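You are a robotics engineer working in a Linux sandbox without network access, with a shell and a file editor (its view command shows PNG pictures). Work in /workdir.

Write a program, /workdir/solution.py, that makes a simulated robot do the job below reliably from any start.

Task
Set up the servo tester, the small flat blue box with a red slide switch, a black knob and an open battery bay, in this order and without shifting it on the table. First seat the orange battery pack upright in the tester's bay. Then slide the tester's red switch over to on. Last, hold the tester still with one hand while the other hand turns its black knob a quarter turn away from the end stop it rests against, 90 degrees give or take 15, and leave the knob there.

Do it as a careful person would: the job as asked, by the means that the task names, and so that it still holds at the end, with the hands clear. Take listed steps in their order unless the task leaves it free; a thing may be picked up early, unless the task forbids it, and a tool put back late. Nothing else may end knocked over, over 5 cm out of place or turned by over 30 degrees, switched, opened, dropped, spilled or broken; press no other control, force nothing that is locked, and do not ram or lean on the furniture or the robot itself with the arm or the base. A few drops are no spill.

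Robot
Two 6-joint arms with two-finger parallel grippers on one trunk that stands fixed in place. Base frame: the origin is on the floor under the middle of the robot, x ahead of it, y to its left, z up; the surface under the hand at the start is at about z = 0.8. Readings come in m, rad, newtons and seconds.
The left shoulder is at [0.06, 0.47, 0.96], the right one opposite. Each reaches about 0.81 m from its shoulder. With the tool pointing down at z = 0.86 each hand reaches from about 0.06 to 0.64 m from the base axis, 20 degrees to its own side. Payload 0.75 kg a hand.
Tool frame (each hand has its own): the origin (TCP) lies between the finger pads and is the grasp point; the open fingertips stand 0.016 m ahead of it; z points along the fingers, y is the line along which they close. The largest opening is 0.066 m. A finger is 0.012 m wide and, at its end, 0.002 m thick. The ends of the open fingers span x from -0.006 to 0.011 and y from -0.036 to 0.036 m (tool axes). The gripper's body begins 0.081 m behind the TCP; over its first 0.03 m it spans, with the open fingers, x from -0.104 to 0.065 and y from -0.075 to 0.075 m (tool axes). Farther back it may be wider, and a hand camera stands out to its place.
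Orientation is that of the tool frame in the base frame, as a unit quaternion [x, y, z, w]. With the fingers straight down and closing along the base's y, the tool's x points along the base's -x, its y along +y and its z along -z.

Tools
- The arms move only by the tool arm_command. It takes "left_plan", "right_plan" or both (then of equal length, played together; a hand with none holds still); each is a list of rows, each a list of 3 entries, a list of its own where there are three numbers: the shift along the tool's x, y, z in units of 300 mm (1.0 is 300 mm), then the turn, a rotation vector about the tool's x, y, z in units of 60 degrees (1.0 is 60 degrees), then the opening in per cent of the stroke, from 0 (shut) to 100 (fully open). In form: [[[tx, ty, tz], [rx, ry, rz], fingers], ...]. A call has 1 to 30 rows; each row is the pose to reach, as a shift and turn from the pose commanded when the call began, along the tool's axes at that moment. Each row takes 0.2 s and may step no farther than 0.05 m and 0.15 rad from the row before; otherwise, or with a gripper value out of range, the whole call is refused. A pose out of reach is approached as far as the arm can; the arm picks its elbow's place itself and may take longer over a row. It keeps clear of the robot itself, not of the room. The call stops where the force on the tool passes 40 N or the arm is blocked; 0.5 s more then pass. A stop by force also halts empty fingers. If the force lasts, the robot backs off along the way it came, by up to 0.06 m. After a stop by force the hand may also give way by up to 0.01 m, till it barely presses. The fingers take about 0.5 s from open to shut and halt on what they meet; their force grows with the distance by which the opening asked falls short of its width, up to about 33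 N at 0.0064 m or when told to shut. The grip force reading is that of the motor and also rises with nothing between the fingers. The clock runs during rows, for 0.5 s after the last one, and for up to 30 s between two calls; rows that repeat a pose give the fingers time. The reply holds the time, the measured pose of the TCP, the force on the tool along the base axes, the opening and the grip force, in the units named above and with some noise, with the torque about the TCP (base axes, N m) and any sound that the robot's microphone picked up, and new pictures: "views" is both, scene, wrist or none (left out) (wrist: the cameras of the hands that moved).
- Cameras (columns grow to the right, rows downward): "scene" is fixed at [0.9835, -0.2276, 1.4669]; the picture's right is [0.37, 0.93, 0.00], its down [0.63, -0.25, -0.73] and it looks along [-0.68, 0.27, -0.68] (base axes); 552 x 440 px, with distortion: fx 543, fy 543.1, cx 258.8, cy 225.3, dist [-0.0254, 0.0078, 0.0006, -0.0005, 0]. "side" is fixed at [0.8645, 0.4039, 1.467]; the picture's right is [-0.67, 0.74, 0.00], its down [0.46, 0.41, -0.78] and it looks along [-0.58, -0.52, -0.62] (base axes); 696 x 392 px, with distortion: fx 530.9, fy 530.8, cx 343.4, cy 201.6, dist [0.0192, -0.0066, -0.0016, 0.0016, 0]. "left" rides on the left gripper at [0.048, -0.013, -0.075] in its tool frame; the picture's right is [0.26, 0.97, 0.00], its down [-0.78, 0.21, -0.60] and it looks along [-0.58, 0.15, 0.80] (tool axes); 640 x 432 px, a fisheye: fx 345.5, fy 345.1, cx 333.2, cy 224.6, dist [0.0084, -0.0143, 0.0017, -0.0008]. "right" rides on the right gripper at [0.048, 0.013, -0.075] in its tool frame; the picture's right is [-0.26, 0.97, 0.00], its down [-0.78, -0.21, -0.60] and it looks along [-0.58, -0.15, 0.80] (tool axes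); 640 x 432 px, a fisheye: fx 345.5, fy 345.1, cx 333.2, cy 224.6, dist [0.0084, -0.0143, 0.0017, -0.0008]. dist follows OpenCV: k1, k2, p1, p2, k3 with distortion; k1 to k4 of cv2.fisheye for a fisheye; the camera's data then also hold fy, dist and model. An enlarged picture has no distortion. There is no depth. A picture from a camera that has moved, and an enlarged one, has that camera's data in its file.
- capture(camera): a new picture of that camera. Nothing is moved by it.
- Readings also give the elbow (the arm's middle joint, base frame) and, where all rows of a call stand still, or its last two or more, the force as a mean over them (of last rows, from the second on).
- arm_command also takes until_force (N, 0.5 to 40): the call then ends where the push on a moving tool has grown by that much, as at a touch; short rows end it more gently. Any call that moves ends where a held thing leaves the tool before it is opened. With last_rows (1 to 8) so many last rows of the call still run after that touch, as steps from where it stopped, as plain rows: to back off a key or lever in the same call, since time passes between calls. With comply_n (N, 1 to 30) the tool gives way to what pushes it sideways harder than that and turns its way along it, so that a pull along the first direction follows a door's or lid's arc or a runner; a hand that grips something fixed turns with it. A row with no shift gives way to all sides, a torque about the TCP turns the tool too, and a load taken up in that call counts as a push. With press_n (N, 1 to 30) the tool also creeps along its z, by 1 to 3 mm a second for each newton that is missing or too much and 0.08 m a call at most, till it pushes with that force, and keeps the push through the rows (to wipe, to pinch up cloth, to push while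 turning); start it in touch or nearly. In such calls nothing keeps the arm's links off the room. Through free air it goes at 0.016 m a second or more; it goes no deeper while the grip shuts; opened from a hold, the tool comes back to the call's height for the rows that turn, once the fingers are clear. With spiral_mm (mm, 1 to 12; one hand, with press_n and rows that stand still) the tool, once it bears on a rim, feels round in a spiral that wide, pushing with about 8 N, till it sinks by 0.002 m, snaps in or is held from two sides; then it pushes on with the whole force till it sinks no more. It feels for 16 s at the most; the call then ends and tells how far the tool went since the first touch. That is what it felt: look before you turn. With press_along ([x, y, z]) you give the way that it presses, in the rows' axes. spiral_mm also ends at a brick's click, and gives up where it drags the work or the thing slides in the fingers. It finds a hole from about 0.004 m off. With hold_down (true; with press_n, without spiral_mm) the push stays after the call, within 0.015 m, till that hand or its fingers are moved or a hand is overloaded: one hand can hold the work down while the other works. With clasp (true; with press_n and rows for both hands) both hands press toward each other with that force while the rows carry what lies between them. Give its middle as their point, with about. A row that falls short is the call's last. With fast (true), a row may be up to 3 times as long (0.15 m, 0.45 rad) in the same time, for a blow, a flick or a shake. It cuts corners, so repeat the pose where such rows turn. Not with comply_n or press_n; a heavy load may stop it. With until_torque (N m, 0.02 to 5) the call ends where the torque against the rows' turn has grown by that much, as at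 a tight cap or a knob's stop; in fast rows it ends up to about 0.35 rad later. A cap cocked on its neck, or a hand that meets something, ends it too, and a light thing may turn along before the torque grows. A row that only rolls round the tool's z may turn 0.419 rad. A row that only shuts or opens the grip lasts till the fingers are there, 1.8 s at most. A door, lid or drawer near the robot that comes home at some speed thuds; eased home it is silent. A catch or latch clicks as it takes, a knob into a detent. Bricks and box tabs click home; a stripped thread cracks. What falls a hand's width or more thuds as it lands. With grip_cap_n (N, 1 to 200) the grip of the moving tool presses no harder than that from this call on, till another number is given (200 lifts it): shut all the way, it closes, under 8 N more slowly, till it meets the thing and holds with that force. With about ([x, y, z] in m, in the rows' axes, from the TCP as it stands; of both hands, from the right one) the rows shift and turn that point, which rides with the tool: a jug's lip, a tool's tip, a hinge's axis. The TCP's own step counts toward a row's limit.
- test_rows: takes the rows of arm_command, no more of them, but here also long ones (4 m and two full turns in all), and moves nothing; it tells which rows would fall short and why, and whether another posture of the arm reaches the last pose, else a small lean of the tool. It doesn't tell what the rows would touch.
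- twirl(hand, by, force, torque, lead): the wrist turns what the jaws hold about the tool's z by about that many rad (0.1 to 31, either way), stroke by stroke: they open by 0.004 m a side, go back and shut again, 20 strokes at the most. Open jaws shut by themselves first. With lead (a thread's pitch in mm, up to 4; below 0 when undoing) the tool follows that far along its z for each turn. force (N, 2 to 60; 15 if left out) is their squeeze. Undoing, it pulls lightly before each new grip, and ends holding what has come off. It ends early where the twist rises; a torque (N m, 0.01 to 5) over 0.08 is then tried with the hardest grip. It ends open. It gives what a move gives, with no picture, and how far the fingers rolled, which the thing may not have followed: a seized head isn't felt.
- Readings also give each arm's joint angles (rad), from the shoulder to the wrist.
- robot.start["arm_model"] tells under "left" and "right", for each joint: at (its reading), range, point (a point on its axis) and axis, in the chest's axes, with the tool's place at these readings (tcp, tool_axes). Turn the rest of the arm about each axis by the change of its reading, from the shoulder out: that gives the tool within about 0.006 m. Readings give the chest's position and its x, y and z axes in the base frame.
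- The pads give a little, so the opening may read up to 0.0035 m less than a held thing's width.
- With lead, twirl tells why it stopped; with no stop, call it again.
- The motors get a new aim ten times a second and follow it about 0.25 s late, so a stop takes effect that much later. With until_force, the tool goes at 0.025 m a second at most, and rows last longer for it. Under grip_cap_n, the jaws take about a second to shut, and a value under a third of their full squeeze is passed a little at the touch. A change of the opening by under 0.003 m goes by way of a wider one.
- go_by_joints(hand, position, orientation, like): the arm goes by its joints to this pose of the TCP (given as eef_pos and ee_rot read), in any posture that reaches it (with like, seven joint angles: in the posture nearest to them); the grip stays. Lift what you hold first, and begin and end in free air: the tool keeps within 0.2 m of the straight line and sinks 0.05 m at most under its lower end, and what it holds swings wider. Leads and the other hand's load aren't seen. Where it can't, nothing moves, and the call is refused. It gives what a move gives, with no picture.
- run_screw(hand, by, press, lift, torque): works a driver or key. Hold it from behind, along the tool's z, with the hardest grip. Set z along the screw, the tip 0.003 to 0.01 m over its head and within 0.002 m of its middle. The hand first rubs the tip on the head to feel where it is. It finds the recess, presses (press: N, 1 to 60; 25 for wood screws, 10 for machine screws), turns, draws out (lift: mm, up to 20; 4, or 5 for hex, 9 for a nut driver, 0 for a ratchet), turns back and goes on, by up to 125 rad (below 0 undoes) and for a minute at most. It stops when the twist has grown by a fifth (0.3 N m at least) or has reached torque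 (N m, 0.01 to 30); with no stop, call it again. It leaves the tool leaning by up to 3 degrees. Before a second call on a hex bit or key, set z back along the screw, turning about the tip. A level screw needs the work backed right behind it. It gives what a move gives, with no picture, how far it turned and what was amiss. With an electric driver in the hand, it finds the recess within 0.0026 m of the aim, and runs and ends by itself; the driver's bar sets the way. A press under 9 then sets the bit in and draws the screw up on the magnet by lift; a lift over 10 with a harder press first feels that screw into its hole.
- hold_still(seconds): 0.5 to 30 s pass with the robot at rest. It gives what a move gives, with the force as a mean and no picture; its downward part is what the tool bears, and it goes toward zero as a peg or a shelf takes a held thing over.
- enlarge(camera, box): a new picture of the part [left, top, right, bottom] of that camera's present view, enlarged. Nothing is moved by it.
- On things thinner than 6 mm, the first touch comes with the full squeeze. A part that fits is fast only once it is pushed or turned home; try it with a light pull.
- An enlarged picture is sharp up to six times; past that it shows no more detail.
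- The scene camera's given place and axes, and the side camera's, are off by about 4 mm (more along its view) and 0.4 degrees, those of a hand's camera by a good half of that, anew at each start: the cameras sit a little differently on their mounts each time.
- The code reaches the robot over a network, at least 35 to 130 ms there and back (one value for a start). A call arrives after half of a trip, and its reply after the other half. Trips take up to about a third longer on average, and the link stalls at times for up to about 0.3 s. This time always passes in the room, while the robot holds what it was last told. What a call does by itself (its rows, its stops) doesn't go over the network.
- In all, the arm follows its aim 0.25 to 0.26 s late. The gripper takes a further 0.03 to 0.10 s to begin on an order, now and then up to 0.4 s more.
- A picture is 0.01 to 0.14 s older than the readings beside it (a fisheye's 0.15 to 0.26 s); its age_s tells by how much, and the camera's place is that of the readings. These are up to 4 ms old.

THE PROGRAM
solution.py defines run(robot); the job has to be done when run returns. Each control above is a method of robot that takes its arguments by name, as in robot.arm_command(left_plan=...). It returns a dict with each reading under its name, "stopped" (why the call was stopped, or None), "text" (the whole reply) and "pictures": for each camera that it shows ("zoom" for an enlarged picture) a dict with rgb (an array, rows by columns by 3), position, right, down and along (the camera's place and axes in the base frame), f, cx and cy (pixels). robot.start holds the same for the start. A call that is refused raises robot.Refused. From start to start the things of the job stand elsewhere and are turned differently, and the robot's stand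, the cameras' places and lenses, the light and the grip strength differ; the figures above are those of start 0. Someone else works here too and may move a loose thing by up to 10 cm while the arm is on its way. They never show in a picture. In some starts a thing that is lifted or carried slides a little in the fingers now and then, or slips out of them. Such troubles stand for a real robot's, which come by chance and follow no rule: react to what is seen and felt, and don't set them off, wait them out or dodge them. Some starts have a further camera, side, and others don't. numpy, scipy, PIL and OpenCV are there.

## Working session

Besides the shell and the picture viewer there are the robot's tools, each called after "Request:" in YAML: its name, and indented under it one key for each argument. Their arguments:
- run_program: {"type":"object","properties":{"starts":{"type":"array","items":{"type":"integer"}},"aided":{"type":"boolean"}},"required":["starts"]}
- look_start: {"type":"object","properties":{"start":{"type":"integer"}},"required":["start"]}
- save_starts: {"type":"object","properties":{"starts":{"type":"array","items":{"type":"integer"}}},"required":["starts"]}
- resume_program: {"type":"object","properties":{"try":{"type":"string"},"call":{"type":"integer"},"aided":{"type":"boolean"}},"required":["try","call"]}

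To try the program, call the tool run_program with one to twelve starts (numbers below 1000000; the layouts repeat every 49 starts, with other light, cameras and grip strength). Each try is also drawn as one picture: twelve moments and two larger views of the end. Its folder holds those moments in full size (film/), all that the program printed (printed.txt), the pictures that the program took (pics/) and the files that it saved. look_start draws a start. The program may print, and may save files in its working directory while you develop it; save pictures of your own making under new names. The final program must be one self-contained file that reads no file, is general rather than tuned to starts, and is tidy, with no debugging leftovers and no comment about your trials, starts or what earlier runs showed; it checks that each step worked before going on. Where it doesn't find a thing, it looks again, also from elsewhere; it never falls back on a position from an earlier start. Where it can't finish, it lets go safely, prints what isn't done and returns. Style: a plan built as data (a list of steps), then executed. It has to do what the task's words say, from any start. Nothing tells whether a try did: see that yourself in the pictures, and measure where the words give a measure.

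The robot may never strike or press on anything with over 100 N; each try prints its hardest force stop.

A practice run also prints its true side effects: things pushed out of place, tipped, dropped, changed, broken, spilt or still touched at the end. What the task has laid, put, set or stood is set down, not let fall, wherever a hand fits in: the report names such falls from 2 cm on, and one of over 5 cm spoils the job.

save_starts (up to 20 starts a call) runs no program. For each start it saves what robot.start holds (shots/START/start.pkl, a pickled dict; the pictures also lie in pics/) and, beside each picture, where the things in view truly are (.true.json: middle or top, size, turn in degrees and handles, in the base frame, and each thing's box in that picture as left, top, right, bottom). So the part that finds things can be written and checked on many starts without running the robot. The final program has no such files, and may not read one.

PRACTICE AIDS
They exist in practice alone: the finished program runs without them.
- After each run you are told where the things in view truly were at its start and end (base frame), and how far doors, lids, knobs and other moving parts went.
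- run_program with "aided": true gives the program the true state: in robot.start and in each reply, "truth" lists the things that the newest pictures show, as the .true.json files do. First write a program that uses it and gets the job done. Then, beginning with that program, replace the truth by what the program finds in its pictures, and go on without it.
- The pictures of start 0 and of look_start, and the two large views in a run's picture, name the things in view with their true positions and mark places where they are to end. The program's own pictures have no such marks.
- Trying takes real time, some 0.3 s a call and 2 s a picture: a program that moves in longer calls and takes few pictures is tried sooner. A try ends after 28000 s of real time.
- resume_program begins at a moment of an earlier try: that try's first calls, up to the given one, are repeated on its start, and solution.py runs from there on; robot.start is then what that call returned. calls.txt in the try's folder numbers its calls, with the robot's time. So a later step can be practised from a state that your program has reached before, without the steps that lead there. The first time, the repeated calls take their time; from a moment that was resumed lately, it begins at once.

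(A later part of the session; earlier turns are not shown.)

Request:
run_program:
  starts: [3]
  aided: true

```text
start 3: the program ran to its end; ended at 0 s after 4 calls; force stops 0; side effects: none; picture: runs/003_start3/film.png
truly, at the start (base frame, m): battery pack middle [0.514, 0.091, 0.836], turned 69.0 degrees; servo tester bay top [0.499, -0.062, 0.822], turned -127.0 degrees; servo tester switch middle [0.468, -0.028, 0.825], slid to 0.0 (shut 0.0, open 0.012); servo tester middle [0.459, -0.079, 0.822], turned -127.0 degrees; servo tester knob middle [0.424, -0.095, 0.826], turned to -70.0 degrees (shut -70.0, open 70.0); extension lead plug middle [0.473, -0.09, 0.825], turned -127.0 degrees
truly, at the end (base frame, m): battery pack middle [0.514, 0.091, 0.836], turned 69.0 degrees; servo tester bay top [0.499, -0.062, 0.822], turned -127.0 degrees; servo tester switch middle [0.468, -0.028, 0.825], slid to 0.0 (shut 0.0, open 0.012); servo tester middle [0.459, -0.079, 0.822], turned -127.0 degrees; servo tester knob middle [0.424, -0.095, 0.826], turned to -70.0 degrees (shut -70.0, open 70.0); extension lead plug middle [0.473, -0.09, 0.825], turned -127.0 degrees
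truly, parts that move: servo tester switch slides from 0 (shut) to 12 (open) mm: 0 at the start, 0 to 0 on the way, 0 at the end; servo tester knob turns from -70 (shut) to 70 (open) degrees: -70 at the start, -70 to -70 on the way, -70 at the end; servo tester bay contact slides from 0 (shut) to 2 (open) mm: -0 at the start, -0 to -0 on the way, -0 at the end
ef_pos', 'left_ee_rot', 'left_ft_force', 'left_moment', 'left_opening', 'left_grasp_force', 'left_joint angles', 'left_elbow', 'right_eef_pos', 'right_ee_rot', 'right_ft_force', 'right_moment', 'right_opening', 'right_grasp_force', 'right_joint angles', 'right_elbow', 'chest position', 'chest axes', 'truth', 'pictures', 'arm_model'])
[{'name': 'battery pack', 'centre': [0.514, 0.091, 0.836], 'size': [0.034, 0.022, 0.072], 'yaw': 69.0, 'tilt': 0, 'foot_top_z': [0.8, 0.872]}, {'name': 'servo tester bay', 'top': [0.499, -0.062, 0.822], 'size': [0.038, 0.026], 'yaw': -127.0}, {'name': 'servo tester switch', 'centre': [0.468, -0.028, 0.825], 'handles': [[0.468, -0.028, 0.826]], 'moves': 'slides', 'axis': [-0.6, -0.8, 0.0], 'now': 0.0, 'shut_open': [0.0, 0.012]}, {'name': 'servo tester', 'centre': [0.459, -0.079, 0.822], 'size': [0.13, 0.09, 0.044], 'yaw': -127.0, 'tilt': 0, 'foot_top_z': [0.8, 0.844]}, {'name': 'servo tester knob', 'centre': [0.424, -0.095, 0.826], 'handles': [[0.424, -0.095, 0.829]], 'moves': 'turns', 'axis': [0.0, 0.0, -1.0], 'pivot': [0.424, -0.095, 0.818], 'now': -70.0, 'shut_open': [-70.0, 70.0]}, {'name': 'extension lead plug', 'centre': [0.473, -0.09, 0.825], 'size': [0.007, 0.002, 0.014], 'yaw': -127.0, 'tilt': 0, 'foot_top_z': [0.818, 0.832]}]
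3.39 times; it has an f, cx and cy of its own
{'position': array([ 0.9395, -0.1028,  1.4403]), 'right': array([0.1898, 0.9818, 0.    ]), 'down': array([ 0.6244, -0.1207, -0.7717]), 'along': array([-0.7577,  0.1465, -0.6359]), 'f': 1919.2, 'cx': 448.8, 'cy': -216.2, 'age_s': 0.073, 'rgb': (443, 552, 3)}
6.29 times; it has an f, cx and cy of its own
{'position': array([ 0.9395, -0.1028,  1.4403]), 'right': array([0.1898, 0.9818, 0.    ]), 'down': array([ 0.6244, -0.1207, -0.7717]), 'along': array([-0.7577,  0.1465, -0.6359]), 'f': 3558.6, 'cx': -255.4, 'cy': -634.0, 'age_s': 0.086, 'rgb': (443, 552, 3)}
3.00 times; it has an f, cx and cy of its own
{'position': array([0.2195, 0.5707, 1.3772]), 'right': array([-0.9602, -0.2792,  0.    ]), 'down': array([-0.1416,  0.4869, -0.8619]), 'along': array([ 0.2406, -0.8276, -0.5071]), 'f': 1590.1, 'cx': 439.0, 'cy': -37.4, 'age_s': 0.08, 'rgb': (390, 696, 3)}
5.57 times; it has an f, cx and cy of its own
{'position': array([0.2195, 0.5707, 1.3772]), 'right': array([-0.9602, -0.2792,  0.    ]), 'down': array([-0.1416,  0.4869, -0.8619]), 'along': array([ 0.2406, -0.8276, -0.5071]), 'f': 2957.3, 'cx': 946.4, 'cy': -565.3, 'age_s': 0.084, 'rgb': (390, 696, 3)}
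```

```bash
cd /workdir; ls -R runs/003_start3; cat runs/003_start3/calls.txt; python3 -c "
import cv2,glob,numpy as np
f=sorted(glob.glob('runs/003_start3/pics/*zoom*.png'));print(f)
ims=[cv2.imread(x) for x in f]
ims=[cv2.copyMakeBorder(i,0,450-i.shape[0],0,700-i.shape[1],0) for i in ims]
cv2.imwrite('/tmp/a.png',np.vstack([np.hstack(ims[:2]),np.hstack(ims[2:])]))"
```

```text
runs/003_start3:
calls.txt
film
film.png
pics
printed.txt
solution.py

runs/003_start3/film:
00_0s.png
01_0s.png
02_0s.png
03_0s.png
04_0s.png
05_0s.png
06_0s.png
07_0s.png
08_0s.png
09_0s.png
10_0s.png
11_0s.png

runs/003_start3/pics:
000_left.json
000_left.png
000_right.json
000_right.png
000_scene.json
000_scene.png
000_side.json
000_side.png
001_zoom.json
001_zoom.png
002_zoom.json
002_zoom.png
003_zoom.json
003_zoom.png
004_zoom.json
004_zoom.png
1 0.1 s enlarge
2 0.1 s enlarge
3 0.2 s enlarge
4 0.3 s enlarge
['runs/003_start3/pics/001_zoom.png', 'runs/003_start3/pics/002_zoom.png', 'runs/003_start3/pics/003_zoom.png', 'runs/003_start3/pics/004_zoom.png']
```

View /tmp/a.png

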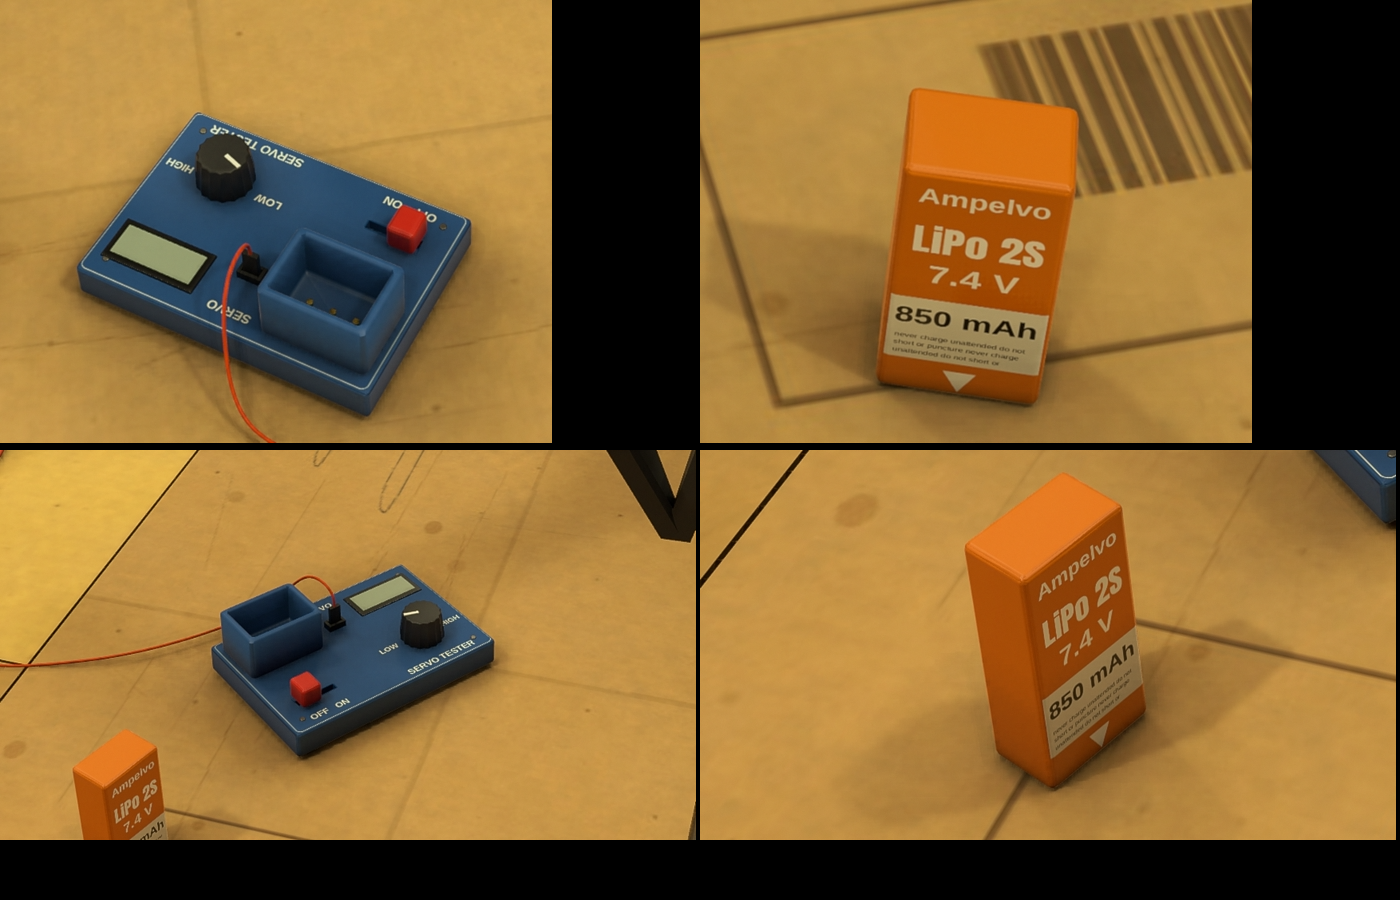

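```bash
cd /workdir; cat > summ2.py <<'E'
import pickle, json, numpy as np
L={}
for s in range(40):
    d=pickle.load(open(f'shots/{s}/start.pkl','rb'))
    T={}
    for c in d['pictures']:
        for t in json.load(open(f'shots/{s}/pics/000_{c}.true.json'))['things']:
            T[t['name']]=t
    r=lambda p:(round(np.hypot(p[0]-.06,p[1]-.47),2),round(np.hypot(p[0]-.06,p[1]+.47),2))
    L[s]=dict(b=T['battery pack']['centre'][:2]+[T['battery pack']['yaw']],t=T['servo tester']['centre'][:2]+[T['servo tester']['yaw']],l=d['left_eef_pos'],r=d['right_eef_pos'],lq=d['left_ee_rot'],rq=d['right_ee_rot'])
    print(s,'bat %.2f %.2f'%r(T['battery pack']['centre']),'bay %.2f %.2f'%r(T['servo tester bay']['top']),'sw %.2f %.2f'%r(T['servo tester switch']['centre']),'knob %.2f %.2f'%r(T['servo tester knob']['centre']), np.round(d['left_ee_rot'],2).tolist() if abs(d['left_ee_rot'][1])<.99 else '', np.round(d['right_ee_rot'],2).tolist() if abs(d['right_ee_rot'][1])<.99 else '')
json.dump(L,open('layouts.json','w'))
E
python3 summ2.py
cat > solution.py <<'E'
import numpy as np
def run(robot):
    s=robot.start
    def proj(p,c):
        d=np.array(p)-c['position']; z=d@c['along']
        return c['cx']+c['f']*(d@c['right'])/z, c['cy']+c['f']*(d@c['down'])/z
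    r=robot.go_by_joints(hand='left',position=[0.40,0.15,0.90],orientation=[0,1,0,0])
    print(r['text'])
    for cam in ('scene','side'):
        u,v=proj(np.array(r['left_eef_pos'])+[0,0,0.06],s['pictures'][cam]); h=100
        r2=robot.enlarge(camera=cam,box=[int(u-h),int(v-h),int(u+h),int(v+h)])
    r=robot.arm_command(left_plan=[[[0,0,0],[0,0,0.35*k],0] for k in range(1,5)]+[[[0,0,0],[0,0,1.4],0]]*3,views='wrist')
    print(r['text'])
    for cam in ('scene','side'):
        u,v=proj(np.array(r['left_eef_pos'])+[0,0,0.06],s['pictures'][cam]); h=100
        r2=robot.enlarge(camera=cam,box=[int(u-h),int(v-h),int(u+h),int(v+h)])
E
```

```text
0 bat 0.54 0.75 bay 0.70 0.66 sw 0.74 0.63 knob 0.77 0.70  
1 bat 0.43 0.79 bay 0.67 0.60 sw 0.69 0.65 knob 0.61 0.66  
2 bat 0.47 0.69 bay 0.78 0.52 sw 0.81 0.55 knob 0.74 0.59  
3 bat 0.59 0.72 bay 0.69 0.60 sw 0.64 0.60 knob 0.67 0.52  
4 bat 0.57 0.78 bay 0.64 0.57 sw 0.67 0.60 knob 0.60 0.64  
5 bat 0.47 0.85 bay 0.57 0.62 sw 0.61 0.58 knob 0.65 0.65  
6 bat 0.45 0.80 bay 0.55 0.65 sw 0.51 0.63 knob 0.58 0.57  
7 bat 0.52 0.73 bay 0.69 0.60 sw 0.65 0.58 knob 0.71 0.52  
8 bat 0.54 0.78 bay 0.58 0.56 sw 0.56 0.53 knob 0.64 0.49  
9 bat 0.34 0.80 bay 0.68 0.60 sw 0.65 0.57 knob 0.73 0.53  
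10 bat 0.41 0.84 bay 0.72 0.60 sw 0.75 0.56 knob 0.79 0.64  
11 bat 0.54 0.80 bay 0.84 0.61 sw 0.82 0.65 knob 0.75 0.60  
12 bat 0.37 0.84 bay 0.55 0.67 sw 0.51 0.71 knob 0.48 0.65  
13 bat 0.51 0.80 bay 0.85 0.59 sw 0.84 0.63 knob 0.77 0.59  
14 bat 0.50 0.86 bay 0.63 0.74 sw 0.60 0.70 knob 0.68 0.67  
15 bat 0.35 0.79 bay 0.76 0.59 sw 0.76 0.64 knob 0.68 0.62  
16 bat 0.47 0.71 bay 0.65 0.57 sw 0.62 0.54 knob 0.70 0.50  
17 bat 0.45 0.66 bay 0.76 0.54 sw 0.79 0.51 knob 0.84 0.58  
18 bat 0.59 0.60 bay 0.61 0.69 sw 0.62 0.64 knob 0.69 0.68  
19 bat 0.49 0.62 bay 0.65 0.61 sw 0.66 0.65 knob 0.58 0.67  
20 bat 0.53 0.62 bay 0.78 0.62 sw 0.74 0.59 knob 0.80 0.54  
21 bat 0.50 0.62 bay 0.65 0.71 sw 0.62 0.67 knob 0.70 0.65  
22 bat 0.59 0.84 bay 0.54 0.71 sw 0.54 0.67 knob 0.61 0.68  
23 bat 0.44 0.82 bay 0.70 0.80 sw 0.66 0.80 knob 0.67 0.72  
24 bat 0.47 0.68 bay 0.73 0.68 sw 0.69 0.68 knob 0.70 0.60  
25 bat 0.54 0.74 bay 0.65 0.53 sw 0.63 0.50 knob 0.71 0.47  
26 bat 0.45 0.62 bay 0.57 0.67 sw 0.59 0.63 knob 0.65 0.69  
27 bat 0.61 0.81 bay 0.73 0.56 sw 0.69 0.57 knob 0.70 0.49  
28 bat 0.42 0.67 bay 0.79 0.56 sw 0.83 0.58 knob 0.79 0.64  
29 bat 0.44 0.63 bay 0.82 0.57 sw 0.79 0.60 knob 0.75 0.54  
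30 bat 0.44 0.77 bay 0.64 0.57 sw 0.61 0.54 knob 0.68 0.49  
31 bat 0.47 0.76 bay 0.56 0.74 sw 0.56 0.70 knob 0.64 0.72  
32 bat 0.42 0.67 bay 0.71 0.64 sw 0.74 0.67 knob 0.68 0.71  
33 bat 0.59 0.80 bay 0.58 0.61 sw 0.55 0.58 knob 0.63 0.53  
34 bat 0.60 0.76 bay 0.56 0.60 sw 0.59 0.56 knob 0.64 0.61  
35 bat 0.48 0.79 bay 0.74 0.48 sw 0.78 0.51 knob 0.71 0.57  
36 bat 0.49 0.65 bay 0.67 0.58 sw 0.70 0.54 knob 0.75 0.59  
37 bat 0.47 0.60 bay 0.67 0.67 sw 0.69 0.63 knob 0.75 0.68  
38 bat 0.54 0.80 bay 0.72 0.51 sw 0.68 0.52 knob 0.69 0.44  
39 bat 0.46 0.66 bay 0.80 0.50 sw 0.77 0.52 knob 0.74 0.45  
```

Request:
run_program:
  starts: [4]
  aided: true

```text
start 4: the program ran to its end; ended at 4 s after 6 calls; force stops 0; side effects: none; picture: runs/004_start4/film.png
truly, at the start (base frame, m): battery pack middle [0.529, 0.154, 0.836], turned -133.0 degrees; servo tester bay top [0.436, -0.046, 0.822], turned 99.0 degrees; servo tester switch middle [0.483, -0.047, 0.825], slid to 0.0 (shut 0.0, open 0.012); servo tester middle [0.452, -0.005, 0.822], turned 99.0 degrees; servo tester knob middle [0.465, 0.031, 0.826], turned to -70.0 degrees (shut -70.0, open 70.0); extension lead plug middle [0.434, -0.008, 0.825], turned 99.0 degrees; servo extension lead middle [0.608, 0.076, 0.813]
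truly, at the end (base frame, m): battery pack middle [0.529, 0.154, 0.836], turned -133.0 degrees; servo tester bay top [0.436, -0.046, 0.822], turned 99.0 degrees; servo tester switch middle [0.483, -0.047, 0.825], slid to 0.0 (shut 0.0, open 0.012); servo tester middle [0.452, -0.005, 0.822], turned 99.0 degrees; servo tester knob middle [0.465, 0.031, 0.826], turned to -70.0 degrees (shut -70.0, open 70.0); extension lead plug middle [0.434, -0.008, 0.825], turned 99.0 degrees; servo extension lead middle [0.608, 0.076, 0.813]; extension lead socket middle [0.788, -0.025, 0.803], turned -90.0 degrees; throttle knob middle [0.84, 0.128, 0.838], turned to -60.0 degrees (shut -60.0, open 60.0)
truly, parts that move: servo tester switch slides from 0 (shut) to 12 (open) mm: 0 at the start, 0 to 0 on the way, 0 at the end; servo tester knob turns from -70 (shut) to 70 (open) degrees: -70 at the start, -70 to -70 on the way, -70 at the end; throttle knob turns from -60 (shut) to 60 (open) degrees: -60 at the start, -60 to -60 on the way, -60 at the end
clock: 1.4
left_eef_pos: [0.3985, 0.1497, 0.8987]
left_ee_rot: [-0.002, 1.0, 0.002, -0.001]
left_ft_force: [1.0, -1.9, 5.5]
left_moment: [0.18, 0.28, 0.05]
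left_opening: 0.0661
left_grasp_force: 0.1
left_joint angles: [0.757, 0.456, 0.0, 1.471, 0.0, 1.218, 0.761]
left_elbow: [0.1961, 0.3411, 1.2035]
right_eef_pos: [0.2786, -0.0799, 1.052]
right_ee_rot: [-0.001, 1.0, -0.005, -0.003]
right_ft_force: [1.6, 2.5, 1.5]
right_moment: [-0.22, 0.2, 0.0]
right_opening: 0.0658
right_grasp_force: 0.1
right_joint angles: [1.059, 0.319, 0.0, 1.166, 0.0, 1.669, 1.058]
right_elbow: [0.1347, -0.34, 1.2279]
chest position: [0.0002, 0.0001, 0.9598]
chest axes: [[1.0, 0.0, 0.0], [0.0, 1.0, 0.0], [0.0, 0.0, 1.0]]
clock: 3.5
left_eef_pos: [0.3981, 0.1508, 0.8955]
left_ee_rot: [0.668, 0.744, 0.001, -0.006]
left_ft_force: [-1.0, 0.5, 3.3]
left_mean force: [-2.32, 1.98, 3.16]
left_moment: [0.16, 0.3, 0.06]
left_opening: 0.0
left_grasp_force: 24.8
left_joint angles: [0.757, 0.463, 0.0, 1.473, -0.003, 1.22, -0.707]
left_elbow: [0.1978, 0.3441, 1.2027]
right_eef_pos: [0.2786, -0.0799, 1.0519]
right_ee_rot: [-0.001, 1.0, -0.005, -0.003]
right_ft_force: [1.6, 1.9, 1.6]
right_mean force: [1.62, 2.21, 2.1]
right_moment: [-0.17, 0.18, -0.03]
right_opening: 0.0658
right_grasp_force: 0.1
right_joint angles: [1.059, 0.319, 0.0, 1.166, 0.0, 1.667, 1.058]
right_elbow: [0.1347, -0.34, 1.2279]
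left joints allow a turn about the tool's z of: [2.269, -3.665]
chest position: [0.0002, 0.0001, 0.9598]
chest axes: [[1.0, 0.0, 0.0], [0.0, 1.0, 0.0], [0.0, 0.0, 1.0]]
```

```bash
cd /workdir; cat > tile.py <<'E'
import cv2,sys,numpy as np
def tile(ims,cols,out='/tmp/a.png',w=None):
    ims=[cv2.imread(x) if isinstance(x,str) else x for x in ims]
    if w: ims=[cv2.resize(i,(w,int(i.shape[0]*w/i.shape[1])),interpolation=cv2.INTER_AREA) for i in ims]
    H=max(i.shape[0] for i in ims);W=max(i.shape[1] for i in ims)
    ims=[cv2.copyMakeBorder(i,0,H-i.shape[0],0,W-i.shape[1],0) for i in ims]
    while len(ims)%cols: ims.append(ims[0]*0)
    cv2.imwrite(out,np.vstack([np.hstack(ims[i:i+cols]) for i in range(0,len(ims),cols)]))
if __name__=='__main__':
    tile(sys.argv[3:],int(sys.argv[1]),w=int(sys.argv[2]) or None)
E
ls runs/004_start4/pics/*.png; python3 - <<'E'
import glob,cv2,numpy as np
from tile import tile
f=sorted(glob.glob('runs/004_start4/pics/00[1-9]*.png'))
ims=[(255*(cv2.imread(x)/255.)**.6).astype(np.uint8) for x in f]
tile(ims,3,w=600)
E
```

```text
runs/004_start4/pics/000_left.png
runs/004_start4/pics/000_right.png
runs/004_start4/pics/000_scene.png
runs/004_start4/pics/000_side.png
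runs/004_start4/pics/002_zoom.png
runs/004_start4/pics/003_zoom.png
runs/004_start4/pics/004_left.png
runs/004_start4/pics/005_zoom.png
runs/004_start4/pics/006_zoom.png
```

View /tmp/a.png

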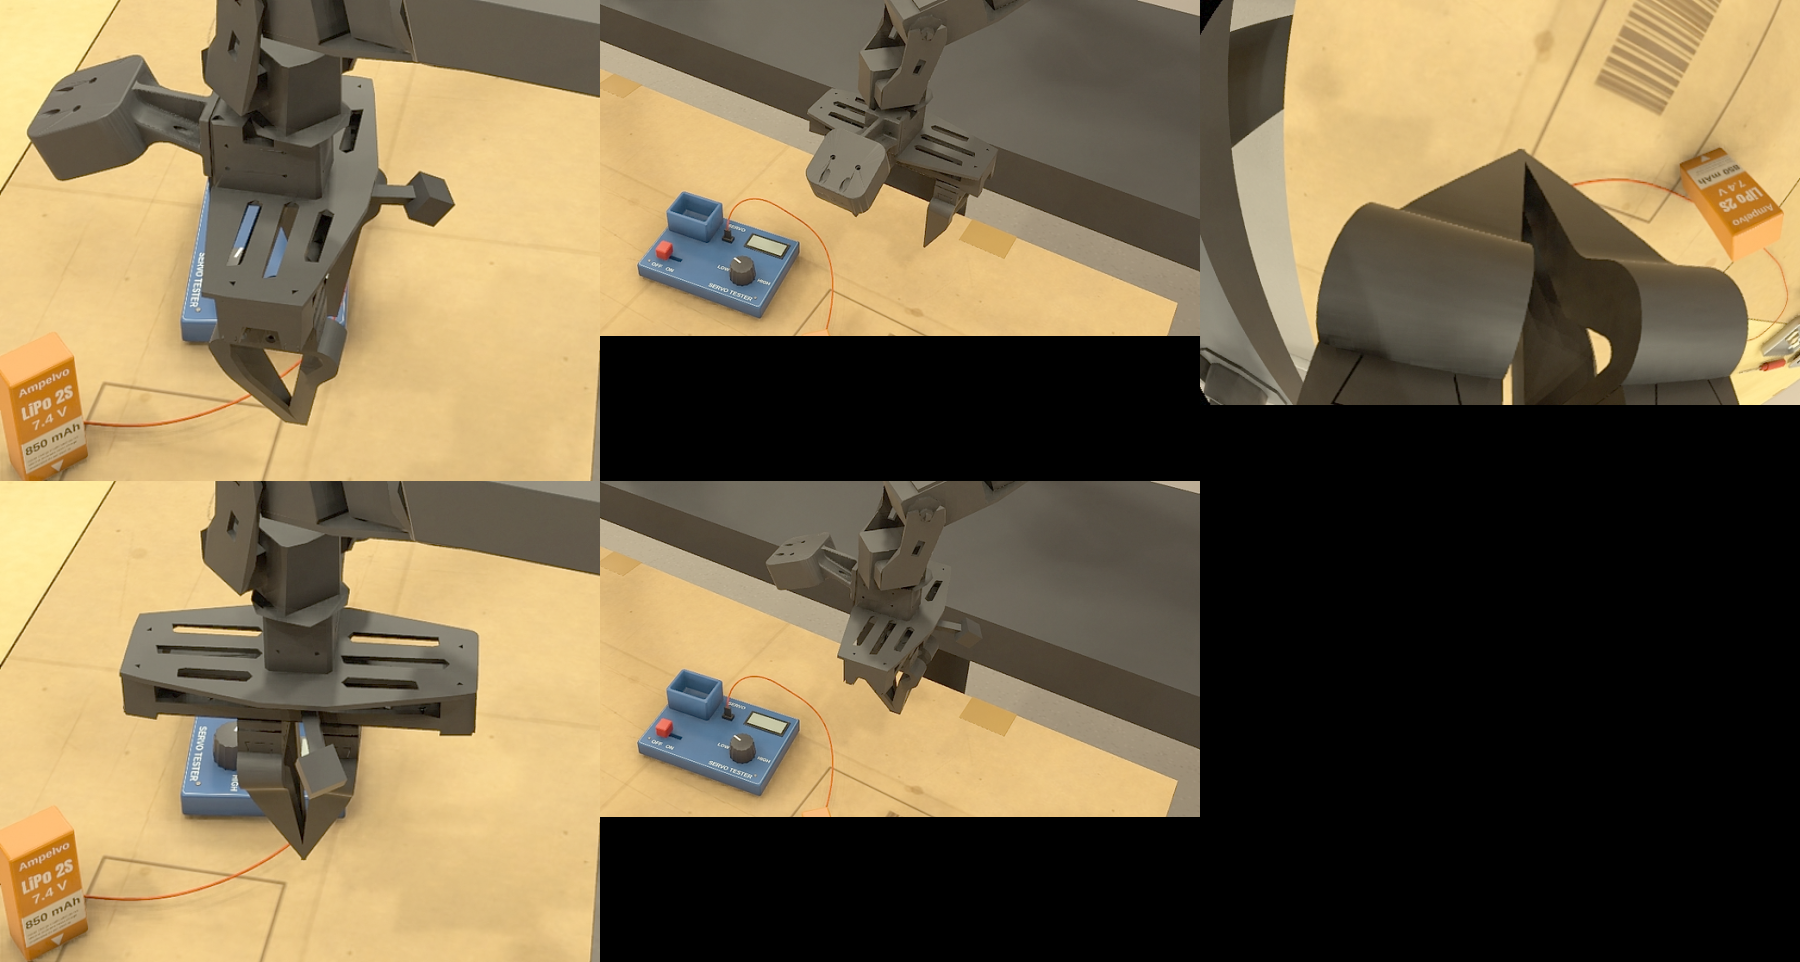

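```bash
mkdir -p /workdir/dev && cd /workdir/dev && cat > base.py <<'E'
import numpy as np
import cv2
from scipy.spatial.transform import Rotation

TABLE = 0.8
UP = np.array([0.0, 0.0, 1.0])
rad = np.radians

def frame(p=(0, 0, 0), R=None):
    T = np.eye(4)
    T[:3, 3] = p
    if R is not None:
        T[:3, :3] = R
    return T
def turn(v):
    return Rotation.from_rotvec(v).as_matrix()
def rotvec(R):
    return Rotation.from_matrix(R).as_rotvec()
def carry(T, P):
    return np.asarray(P) @ T[:3, :3].T + T[:3, 3]
def unit(v):
    return v / np.maximum(np.linalg.norm(v, axis=-1, keepdims=True), 1e-12)
def wrap(a):
    return (a + np.pi) % (2 * np.pi) - np.pi
inv = np.linalg.inv
def lean(azimuth, tilt):
    return turn(UP * azimuth) @ turn([0, np.pi - tilt, 0])
def blend(A, B, t):
    return frame(A[:3, 3] + t * (B[:3, 3] - A[:3, 3]), A[:3, :3] @ turn(t * rotvec(A[:3, :3].T @ B[:3, :3])))
def gap(A, B):
    return np.linalg.norm(A[:3, 3] - B[:3, 3]), np.linalg.norm(rotvec(A[:3, :3].T @ B[:3, :3]))

SHOULDER = {'left': np.array([.06, .47, .96]), 'right': np.array([.06, -.47, .96])}
UPPER, FORE, HAND = .306, .300, .1997
def joints_for(side, T):
    """waist, shoulder, elbow, forearm roll, wrist pitch, wrist roll in geometric terms"""
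    w = T[:3, 3] - HAND * T[:3, 2] - SHOULDER[side]
    d = np.linalg.norm(w)
    if d >= UPPER + FORE: return None
    waist = np.arctan2(w[1], w[0])
    bend = np.arccos((d * d - UPPER ** 2 - FORE ** 2) / (2 * UPPER * FORE))
    shoulder = np.arccos(w[2] / d) - np.arcsin(FORE * np.sin(bend) / d)
    M = (turn(UP * waist) @ turn([0, shoulder + bend, 0])).T @ T[:3, :3]
    return np.array([waist, shoulder, bend, np.arctan2(M[1, 2], M[0, 2]), np.arccos(np.clip(M[2, 2], -1, 1)), np.arctan2(M[2, 1], -M[2, 0])])
def pose_for(side, q):
    A = turn(UP * q[0]) @ turn([0, q[1], 0])
    B = A @ turn([0, q[2], 0])
    R = B @ Rotation.from_euler('ZYZ', q[3:]).as_matrix()
    return frame(SHOULDER[side] + UPPER * A[:, 2] + FORE * B[:, 2] + HAND * R[:, 2], R)

class Hand:
    def __init__(s, robot, side, log):
        s.robot, s.side, s.log = robot, side, log
        s.take(robot.start)
        s.cmd = s.read.copy(); s.cmd[:3,:3]=lean(0,0); s.grip = 100
    def take(s, r):
        s.last = r
        s.read = frame(r[s.side + '_eef_pos'], Rotation.from_quat(r[s.side + '_ee_rot']).as_matrix())
    def play(s, poses, grip=None, rest=2, tag='', **kw):
        if grip is not None: s.grip = grip
        poses = list(poses) + [poses[-1]] * rest
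        while poses:
            part, poses = poses[:30], poses[30:]
            rows = []
            for T in part:
                D = inv(s.cmd) @ T
                rows.append([(D[:3, 3] / .3).tolist(), (rotvec(D[:3, :3]) / rad(60)).tolist(), s.grip])
            r = s.robot.arm_command(**{s.side + '_plan': rows}, **kw)
            s.cmd = part[-1].copy(); s.take(r)
            s.log.append(dict(r=r, side=s.side, cmd=s.cmd.copy(), read=s.read.copy(), tag=tag))
            if r['stopped']: print('STOP', r['stopped']); break
        return r
    def line(s, T, step=.03, **kw):
        d, a = gap(s.cmd, T)
        n = int(max(d / step, a / .12)) + 1
        return s.play([blend(s.cmd, T, (k + 1) / n) for k in range(n)], **kw)
    def swing(s, T, **kw):
        a, b = joints_for(s.side, s.cmd), joints_for(s.side, T)
        n = 1
        while True:
            P = [pose_for(s.side, a + (b - a) * k / n) for k in range(n + 1)]
            g = np.array([gap(P[k], P[k + 1]) for k in range(n)]).max(0)
            if g[0] < .04 and g[1] < .13: break
            n += 1
        return s.play(P[1:], **kw)
    def go(s, T, **kw):
        r = s.robot.go_by_joints(hand=s.side, position=T[:3,3].tolist(), orientation=Rotation.from_matrix(T[:3,:3]).as_quat().tolist())
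        s.cmd = T.copy(); s.take(r)
        s.log.append(dict(r=r, side=s.side, cmd=s.cmd.copy(), read=s.read.copy(), tag='go'))
        return r
def radial(side, p):
    return np.arctan2(p[1] - SHOULDER[side][1], p[0] - SHOULDER[side][0])
def box_for(pic, P, margin=8):
    d = np.asarray(P) - pic['position']; z = d @ pic['along']
    x, y = d @ pic['right'] / z, d @ pic['down'] / z
    if pic.get('model') == 'fisheye':
        r = np.hypot(x, y); k = np.arctan(r) / r; x, y = x * k, y * k
    u, v = pic['cx'] + pic['f'] * x, pic['cy'] + pic['f'] * y
    H, W = pic['rgb'].shape[:2]
    return [int(max(0, u.min() - margin)), int(max(0, v.min() - margin)), int(min(W, u.max() + margin)), int(min(H, v.max() + margin))]
E
cat > e1.py <<'E'
import pickle, itertools
def run(robot):
    log=[]
    T={t['name']:t for t in robot.start['truth']}
    t=T['servo tester']; c=np.array(t['centre']); 
    TT=frame([c[0],c[1],.8],turn(UP*rad(t['yaw'])))
    corners=carry(TT,list(itertools.product([-.07,.07],[-.05,.05],[0,.045])))
    H={s:Hand(robot,s,log) for s in ('left','right')}
    def zoom(cam,pic,P=corners,m=8):
        r=robot.enlarge(camera=cam,box=box_for(pic,P,m)); log.append(dict(r=r,tag='zoom '+cam))
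    try:
        for cam in ('scene','side'): zoom(cam,robot.start['pictures'][cam])
        H['left'].go(frame([.3,.35,1.05],lean(0,0)))
        for side in ('right','left'):
            h=H[side]; az=radial(side,c); out=np.array([np.cos(az),np.sin(az),0])
            first=True
            for back,z,daz,tilt in [(.08,.97,0,5),(.04,.93,0,10),(.02,.93,50,20),(.02,.93,-50,20),(0,.95,140,-25),(0.02,.92,0,35),(0,.875,0,35),(0.0,.90,25,45),(0.02,.90,0,55)]:
                P=frame(np.r_[(c-back*out)[:2],z],lean(az+rad(daz),rad(tilt)))
                q=joints_for(side,P)
                if q is None or q[2]<.3: print('skip',side,back,z,daz,tilt); continue
                if first: h.go(P); r=h.line(P,views='wrist',tag='view'); first=False
                else: r=h.swing(P,views='wrist',tag='view')
                print(side,np.round(q,3),r[side+'_joint angles'],np.round((h.read[:3,3]-P[:3,3])*1000,1),np.round(np.degrees(rotvec(h.read[:3,:3]@P[:3,:3].T)),2),r[side+'_ft_force'])
                if z>.92: zoom(side,r['pictures'][side],m=25)
            P=frame(np.r_[(c-.03*out)[:2],.92],lean(az,rad(35)))
            h.swing(P,views='wrist',tag='hyst')
            tang=np.cross(UP,out)
            for d in (tang,UP,out):
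                for k in (2,4,8,6,4,0,-4,0):
                    Q=P.copy(); Q[:3,3]+=d*k*.001
                    r=h.line(Q,views='wrist',tag='hyst')
                    print(side,k,np.round(np.array([out,tang,UP])@(h.read[:3,3]-P[:3,3])*1000,1),np.round(np.degrees(rotvec(h.read[:3,:3]@P[:3,:3].T)),2),r[side+'_ft_force'])
            h.swing(frame([.3,.35 if side=='left' else -.35,1.05],lean(0,0)))
    finally:
        pickle.dump(dict(start=robot.start,log=log),open('log.pkl','wb'))
E
python3 - <<'E'
from base import *
T=frame([0.2736, 0.0968, 1.0993],lean(0,0)); q=joints_for('left',T); print(q, gap(pose_for('left',q),T), lean(0,0).round(2), lean(0,.5).round(2))
E
cat base.py e1.py > ../solution.py
```

```text
[-1.05095793e+00  4.65090466e-01  8.85589287e-01  1.08914929e-16
  1.79091290e+00 -1.05095793e+00] (np.float64(7.850462293418876e-17), np.float64(3.5257055720418177e-16)) [[-1.  0.  0.]
 [ 0.  1.  0.]
 [-0.  0. -1.]] [[-0.88  0.    0.48]
 [ 0.    1.    0.  ]
 [-0.48  0.   -0.88]]
```

Request:
run_program:
  starts: [8]
  aided: true

```text
start 8: the program ran to its end; ended at 149 s after 87 calls; force stops 0; side effects: none; picture: runs/005_start8/film.png
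truly, at the start (base frame, m): battery pack middle [0.507, 0.166, 0.836], turned 151.0 degrees; servo tester bay top [0.383, -0.01, 0.822], turned -68.0 degrees; servo tester switch middle [0.337, -0.02, 0.825], slid to 0.0 (shut 0.0, open 0.012); servo tester middle [0.377, -0.053, 0.822], turned -68.0 degrees; servo tester knob middle [0.373, -0.091, 0.826], turned to -70.0 degrees (shut -70.0, open 70.0); extension lead plug middle [0.394, -0.046, 0.825], turned -68.0 degrees; servo extension lead middle [0.639, -0.034, 0.806]
truly, at the end (base frame, m): battery pack middle [0.507, 0.166, 0.836], turned 151.0 degrees; servo tester bay top [0.383, -0.01, 0.822], turned -68.0 degrees; servo tester switch middle [0.337, -0.02, 0.825], slid to 0.0 (shut 0.0, open 0.012); servo tester middle [0.377, -0.053, 0.822], turned -68.0 degrees; servo tester knob middle [0.373, -0.091, 0.826], turned to -70.0 degrees (shut -70.0, open 70.0); extension lead plug middle [0.394, -0.046, 0.825], turned -68.0 degrees; servo tester bay contact middle [0.383, -0.01, 0.821], slid to -0.0 (shut 0.0, open 0.002)
truly, parts that move: servo tester switch slides from 0 (shut) to 12 (open) mm: 0 at the start, 0 to 0 on the way, 0 at the end; servo tester knob turns from -70 (shut) to 70 (open) degrees: -70 at the start, -70 to -70 on the way, -70 at the end; servo tester bay contact slides from 0 (shut) to 2 (open) mm: -0 at the start, -0 to -0 on the way, -0 at the end; throttle knob turns from -60 (shut) to 60 (open) degrees: -60 at the start, -60 to -60 on the way, -60 at the end; thrust stand arming switch slides from 0 (shut) to 12 (open) mm: 0 at the start, 0 to 0 on the way, 0 at the end
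13.1, 28.7, -4.6]
left [-0.931  0.96   0.67  -0.295  1.319  1.014] [0.934, 0.777, 0.0, 0.873, 0.286, 1.319, -1.011] [-1.6  1.6 -9.8] [ 1.17  0.39 -0.01] [3.8, -5.9, 4.5]
left [-0.927  0.954  0.636 -0.324  1.252 -2.289] [0.929, 0.778, 0.0, 0.843, 0.323, 1.25, 2.285] [ -2.3   1.2 -15.9] [ 1.31  0.87 -0.33] [-0.4, -0.1, 0.6]
left [-1.026  0.703  1.243 -0.     0.585  0.   ] [1.026, 0.555, 0.0, 1.436, -0.007, 0.592, 0.01] [ -0.8   3.3 -28.3] [2.58 1.5  0.39] [11.6, -20.7, -3.7]
left [-1.026  0.83   1.182 -0.     0.519  0.   ] [1.026, 0.635, 0.0, 1.396, -0.005, 0.527, 0.007] [-3.   6.4 -8.6] [1.31 0.8  0.13] [-9.0, 16.8, 2.6]
left [-1.149  0.795  1.236  0.795  0.553 -1.131] [1.145, 0.634, 0.0, 1.429, -0.78, 0.552, 1.117] [  0.    3.1 -21.6] [ 1.79  1.14 -0.01] [5.9, -11.5, -3.2]
left [-1.026  0.675  1.557  3.142  0.051  3.142] [1.035, 0.525, 0.0, 1.745, -3.037, 0.061, -3.077] [ -3.3  -1.9 -22.7] [-2.59  7.38  5.52] [9.0, -14.1, -8.6]
left 2 [ -3.6  -1.4 -27.7] [-1.8   7.76  5.18] [0.8, -2.3, -6.7]
left 4 [ -3.2   0.4 -26.9] [-1.97  7.69  5.11] [1.3, -3.7, -6.6]
left 8 [ -3.1   4.5 -26.1] [-2.02  7.59  5.13] [0.7, -3.4, -6.5]
left 6 [ -2.9   4.5 -25.6] [-2.02  7.59  5.13] [6.0, -8.3, -5.0]
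left 4 [ -3.    3.3 -25.4] [-2.1   7.52  5.24] [5.7, -8.4, -5.8]
left 0 [ -2.9  -0.4 -24.9] [-2.1   7.52  5.24] [3.7, -4.4, -6.9]
left -4 [ -3.   -4.2 -24.7] [-2.07  7.5   5.14] [-1.0, 3.0, -7.5]
left 0 [ -2.4  -2.6 -23.8] [-2.19  7.52  5.06] [0.8, -4.0, -6.1]
left 2 [ -2.3  -2.5 -23.3] [-2.19  7.52  5.06] [2.3, -4.7, -7.0]
left 4 [ -3.   -2.6 -23.3] [-2.02  7.59  5.13] [1.3, -2.8, -6.8]
left 8 [ -4.3  -2.2 -21.8] [-1.75  7.86  5.16] [0.8, -3.4, -8.1]
left 6 [ -4.   -2.3 -20.9] [-1.82  7.74  5.13] [-0.4, 1.6, -6.9]
left 4 [ -3.1  -2.  -20. ] [-1.97  7.69  5.11] [-0.4, 0.2, -5.4]
left 0 [ -1.5  -1.6 -18.5] [-2.57  7.36  5.15] [3.1, -5.5, -1.8]
left -4 [  0.1  -1.5 -17.4] [-3.02  7.07  5.2 ] [6.5, -10.1, 1.4]
left 0 [ -0.3  -1.6 -17.6] [-3.02  7.07  5.2 ] [5.0, -7.5, -2.5]
left 2 [ -0.8  -1.8 -17.9] [-2.72  7.16  5.23] [-3.8, 8.3, -4.8]
left 4 [  0.8  -1.9 -15. ] [-2.92  7.02  5.23] [-7.8, 11.1, -4.8]
left 8 [ 5.5 -1.9 -7.8] [-3.61  6.7   5.08] [-10.4, 16.6, -1.0]
left 6 [ 5.6 -1.8 -7.8] [-3.61  6.7   5.08] [-1.9, 4.1, 1.3]
left 4 [ 5.6 -1.7 -8.7] [-3.61  6.7   5.08] [6.6, -10.4, 3.3]
left 0 [ -0.3  -1.8 -16.9] [-2.69  7.14  5.13] [9.3, -14.6, 0.1]
left -4 [ -4.3  -1.9 -22.7] [-2.28  7.49  5.32] [10.8, -18.3, -1.3]
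left 0 [ -4.2  -2.  -22.3] [-2.34  7.39  5.34] [-2.1, 3.0, -6.4]
```

```bash
cd /workdir; cat runs/*_start8/printed.txt | cut -c1-200
```

```text
right [ 0.921  0.453  1.341 -0.     1.261 -0.   ] [0.923, 0.3, 0.0, 1.532, 0.0, 1.272, 0.005] [ -1.2  -0.1 -18.6] [-2.34  1.8  -0.29] [9.9, 15.6, 0.0]
right [ 0.921  0.564  1.318 -0.     1.085 -0.   ] [0.92, 0.372, 0.0, 1.529, 0.0, 1.082, -0.005] [-2.4 -3.6 -6.5] [-0.75  0.53  0.11] [-7.9, -10.0, 0.5]
right [ 0.808  0.618  1.264  0.328  1.085 -1.115] [0.81, 0.422, 0.0, 1.477, 0.321, 1.082, -1.114] [-3.3 -3.4 -6.4] [-0.88  0.42  0.19] [-13.0, -11.7, -0.4]
right [ 1.034  0.618  1.264 -0.328  1.085  1.115] [1.033, 0.429, 0.0, 1.463, -0.323, 1.091, 1.112] [-1.2 -2.2 -5.6] [-0.83  0.64 -0.11] [-7.8, -15.9, -1.5]
right [ 1.038  0.603  1.242 -0.37   1.02  -2.175] [1.037, 0.431, 0.0, 1.447, -0.368, 1.021, -2.169] [ -1.7  -3.2 -16. ] [-1.58  1.14 -0.38] [-2.8, -4.1, -2.5]
right [ 0.921  0.443  1.663 -0.     0.425  0.   ] [0.922, 0.288, 0.0, 1.861, 0.003, 0.429, -0.005] [ -2.7  -1.8 -22.1] [-2.12  1.49  0.29] [5.3, 8.1, -7.2]
right [ 0.921  0.579  1.625  0.     0.327 -0.   ] [0.922, 0.386, 0.0, 1.836, 0.0, 0.332, -0.002] [-4.4 -4.6 -7.8] [-1.07  0.84  0.11] [-8.9, -10.5, 3.4]
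right [ 0.771  0.55   1.662  1.071  0.462 -1.462] [0.771, 0.386, 0.0, 1.861, 1.08, 0.459, -1.477] [ -1.3  -1.4 -16.2] [-1.07  0.97  0.21] [7.2, 8.3, -3.0]
right [ 0.921  0.46   1.932  3.142  0.211 -3.142] [0.911, 0.305, 0.0, 2.128, 3.049, 0.213, -3.054] [ -0.7  -2.9 -20.9] [-1.35  1.77  0.34] [8.1, 10.5, -11.0]
right 2 [  6.6   0.  -40.9] [ 14.53 -10.    -0.03] [8.4, 8.6, -10.2]
right 4 [  6.5   1.2 -41. ] [14.45 -9.92  0.08] [5.6, 5.3, -9.7]
right 8 [  6.3   3.9 -40.8] [14.49 -9.82  0.27] [9.0, 8.8, -7.6]
right 6 [  6.2   4.5 -40.6] [14.55 -9.94  0.63] [5.5, 10.8, -7.9]
right 4 [  6.3   3.4 -40.3] [14.55 -9.94  0.63] [3.7, 6.9, -5.8]
right 0 [  5.6   0.9 -40.7] [14.14 -9.95  0.23] [2.9, 5.4, -10.6]
right -4 [  5.3  -2.9 -40.6] [14.24 -9.9   0.26] [1.8, 5.5, -8.1]
right 0 [  5.6  -1.6 -40.5] [14.23 -9.88 -0.11] [6.3, 4.4, -10.3]
right 2 [  5.2  -1.3 -40.7] [14.19 -9.89 -0.02] [6.4, 4.3, -9.8]
right 4 [  5.1  -1.1 -37.9] [14.2  -9.99  0.07] [4.4, 7.3, -10.1]
right 8 [  4.6  -1.2 -32.6] [ 14.3  -10.12   0.  ] [8.3, 11.6, -9.1]
right 6 [  4.5  -1.2 -32.5] [ 14.3  -10.12   0.  ] [2.6, 4.0, -5.4]
right 4 [  4.4  -1.1 -32.3] [ 14.44 -10.16   0.02] [4.5, 4.4, -3.7]
right 0 [  5.7  -1.1 -31. ] [ 14.73 -10.32  -0.13] [-2.3, -4.9, 1.5]
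right -4 [  7.2  -1.  -29.8] [ 15.31 -10.75   0.03] [-4.5, -8.7, 6.2]
right 0 [  6.7  -1.  -30.3] [ 15.14 -10.72   0.12] [-2.3, -2.3, -1.9]
right 2 [  6.9  -1.  -30.6] [ 14.97 -10.64   0.05] [-6.0, -6.4, -1.0]
right 4 [  9.3  -0.8 -28.4] [ 15.11 -10.68   0.07] [-5.2, -7.6, 0.3]
right 8 [ 13.1  -1.  -24.6] [ 15.52 -10.83  -0.  ] [-6.6, -11.1, 2.6]
right 6 [ 13.2  -0.9 -24.6] [ 15.52 -10.83  -0.  ] [-3.9, -2.9, 3.3]
right 4 [ 13.2  -0.7 -24.7] [ 15.52 -10.98   0.23] [2.0, 4.6, 4.5]
right 0 [  9.1  -0.7 -29.1] [ 15.18 -10.71   0.02] [3.4, 5.9, 1.8]
right -4 [  6.1  -0.7 -31.5] [ 15.15 -10.67  -0.03] [5.0, 5.0, 0.1]
right 0 [  5.5  -0.5 -32.1] [ 14.82 -10.42   0.13] [-4.9, -5.5, -2.3]
left [-1.026  0.776  0.826  0.     1.452  0.   ] [1.023, 0.586, 0.0, 1.035, 0.0, 1.457, 0.005] [-0.7  4.  -7.9] [1.25 0.76 0.47] [-12.2, 20.9, -4.7]
left [-1.026  0.891  0.765 -0.     1.311  0.   ] [1.023, 0.693, 0.0, 0.988, 0.0, 1.309, 0.0] [-1.7  5.6 -7.5] [1.13 0.69 0.2 ] [-7.9, 13.7, -0.1]
left [-1.121  0.96   0.67   0.295  1.319 -1.014] [1.117, 0.773, 0.0, 0.878, -0.288, 1.318, 1.009] [ -0.4   3.1 -10. ] [ 0.92  0.87 -0.04] [-13.1, 28.7, -4.6]
left [-0.931  0.96   0.67  -0.295  1.319  1.014] [0.934, 0.777, 0.0, 0.873, 0.286, 1.319, -1.011] [-1.6  1.6 -9.8] [ 1.17  0.39 -0.01] [3.8, -5.9, 4.5]
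left [-0.927  0.954  0.636 -0.324  1.252 -2.289] [0.929, 0.778, 0.0, 0.843, 0.323, 1.25, 2.285] [ -2.3   1.2 -15.9] [ 1.31  0.87 -0.33] [-0.4, -0.1, 0.6]
left [-1.026  0.703  1.243 -0.     0.585  0.   ] [1.026, 0.555, 0.0, 1.436, -0.007, 0.592, 0.01] [ -0.8   3.3 -28.3] [2.58 1.5  0.39] [11.6, -20.7, -3.7]
left [-1.026  0.83   1.182 -0.     0.519  0.   ] [1.026, 0.635, 0.0, 1.396, -0.005, 0.527, 0.007] [-3.   6.4 -8.6] [1.31 0.8  0.13] [-9.0, 16.8, 2.6]
left [-1.149  0.795  1.236  0.795  0.553 -1.131] [1.145, 0.634, 0.0, 1.429, -0.78, 0.552, 1.117] [  0.    3.1 -21.6] [ 1.79  1.14 -0.01] [5.9, -11.5, -3.2]
left [-1.026  0.675  1.557  3.142  0.051  3.142] [1.035, 0.525, 0.0, 1.745, -3.037, 0.061, -3.077] [ -3.3  -1.9 -22.7] [-2.59  7.38  5.52] [9.0, -14.1, -8.6]
left 2 [ -3.6  -1.4 -27.7] [-1.8   7.76  5.18] [0.8, -2.3, -6.7]
left 4 [ -3.2   0.4 -26.9] [-1.97  7.69  5.11] [1.3, -3.7, -6.6]
left 8 [ -3.1   4.5 -26.1] [-2.02  7.59  5.13] [0.7, -3.4, -6.5]
left 6 [ -2.9   4.5 -25.6] [-2.02  7.59  5.13] [6.0, -8.3, -5.0]
left 4 [ -3.    3.3 -25.4] [-2.1   7.52  5.24] [5.7, -8.4, -5.8]
left 0 [ -2.9  -0.4 -24.9] [-2.1   7.52  5.24] [3.7, -4.4, -6.9]
left -4 [ -3.   -4.2 -24.7] [-2.07  7.5   5.14] [-1.0, 3.0, -7.5]
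left 0 [ -2.4  -2.6 -23.8] [-2.19  7.52  5.06] [0.8, -4.0, -6.1]
left 2 [ -2.3  -2.5 -23.3] [-2.19  7.52  5.06] [2.3, -4.7, -7.0]
left 4 [ -3.   -2.6 -23.3] [-2.02  7.59  5.13] [1.3, -2.8, -6.8]
left 8 [ -4.3  -2.2 -21.8] [-1.75  7.86  5.16] [0.8, -3.4, -8.1]
left 6 [ -4.   -2.3 -20.9] [-1.82  7.74  5.13] [-0.4, 1.6, -6.9]
left 4 [ -3.1  -2.  -20. ] [-1.97  7.69  5.11] [-0.4, 0.2, -5.4]
left 0 [ -1.5  -1.6 -18.5] [-2.57  7.36  5.15] [3.1, -5.5, -1.8]
left -4 [  0.1  -1.5 -17.4] [-3.02  7.07  5.2 ] [6.5, -10.1, 1.4]
left 0 [ -0.3  -1.6 -17.6] [-3.02  7.07  5.2 ] [5.0, -7.5, -2.5]
left 2 [ -0.8  -1.8 -17.9] [-2.72  7.16  5.23] [-3.8, 8.3, -4.8]
left 4 [  0.8  -1.9 -15. ] [-2.92  7.02  5.23] [-7.8, 11.1, -4.8]
left 8 [ 5.5 -1.9 -7.8] [-3.61  6.7   5.08] [-10.4, 16.6, -1.0]
left 6 [ 5.6 -1.8 -7.8] [-3.61  6.7   5.08] [-1.9, 4.1, 1.3]
left 4 [ 5.6 -1.7 -8.7] [-3.61  6.7   5.08] [6.6, -10.4, 3.3]
left 0 [ -0.3  -1.8 -16.9] [-2.69  7.14  5.13] [9.3, -14.6, 0.1]
left -4 [ -4.3  -1.9 -22.7] [-2.28  7.49  5.32] [10.8, -18.3, -1.3]
left 0 [ -4.2  -2.  -22.3] [-2.34  7.39  5.34] [-2.1, 3.0, -6.4]
```

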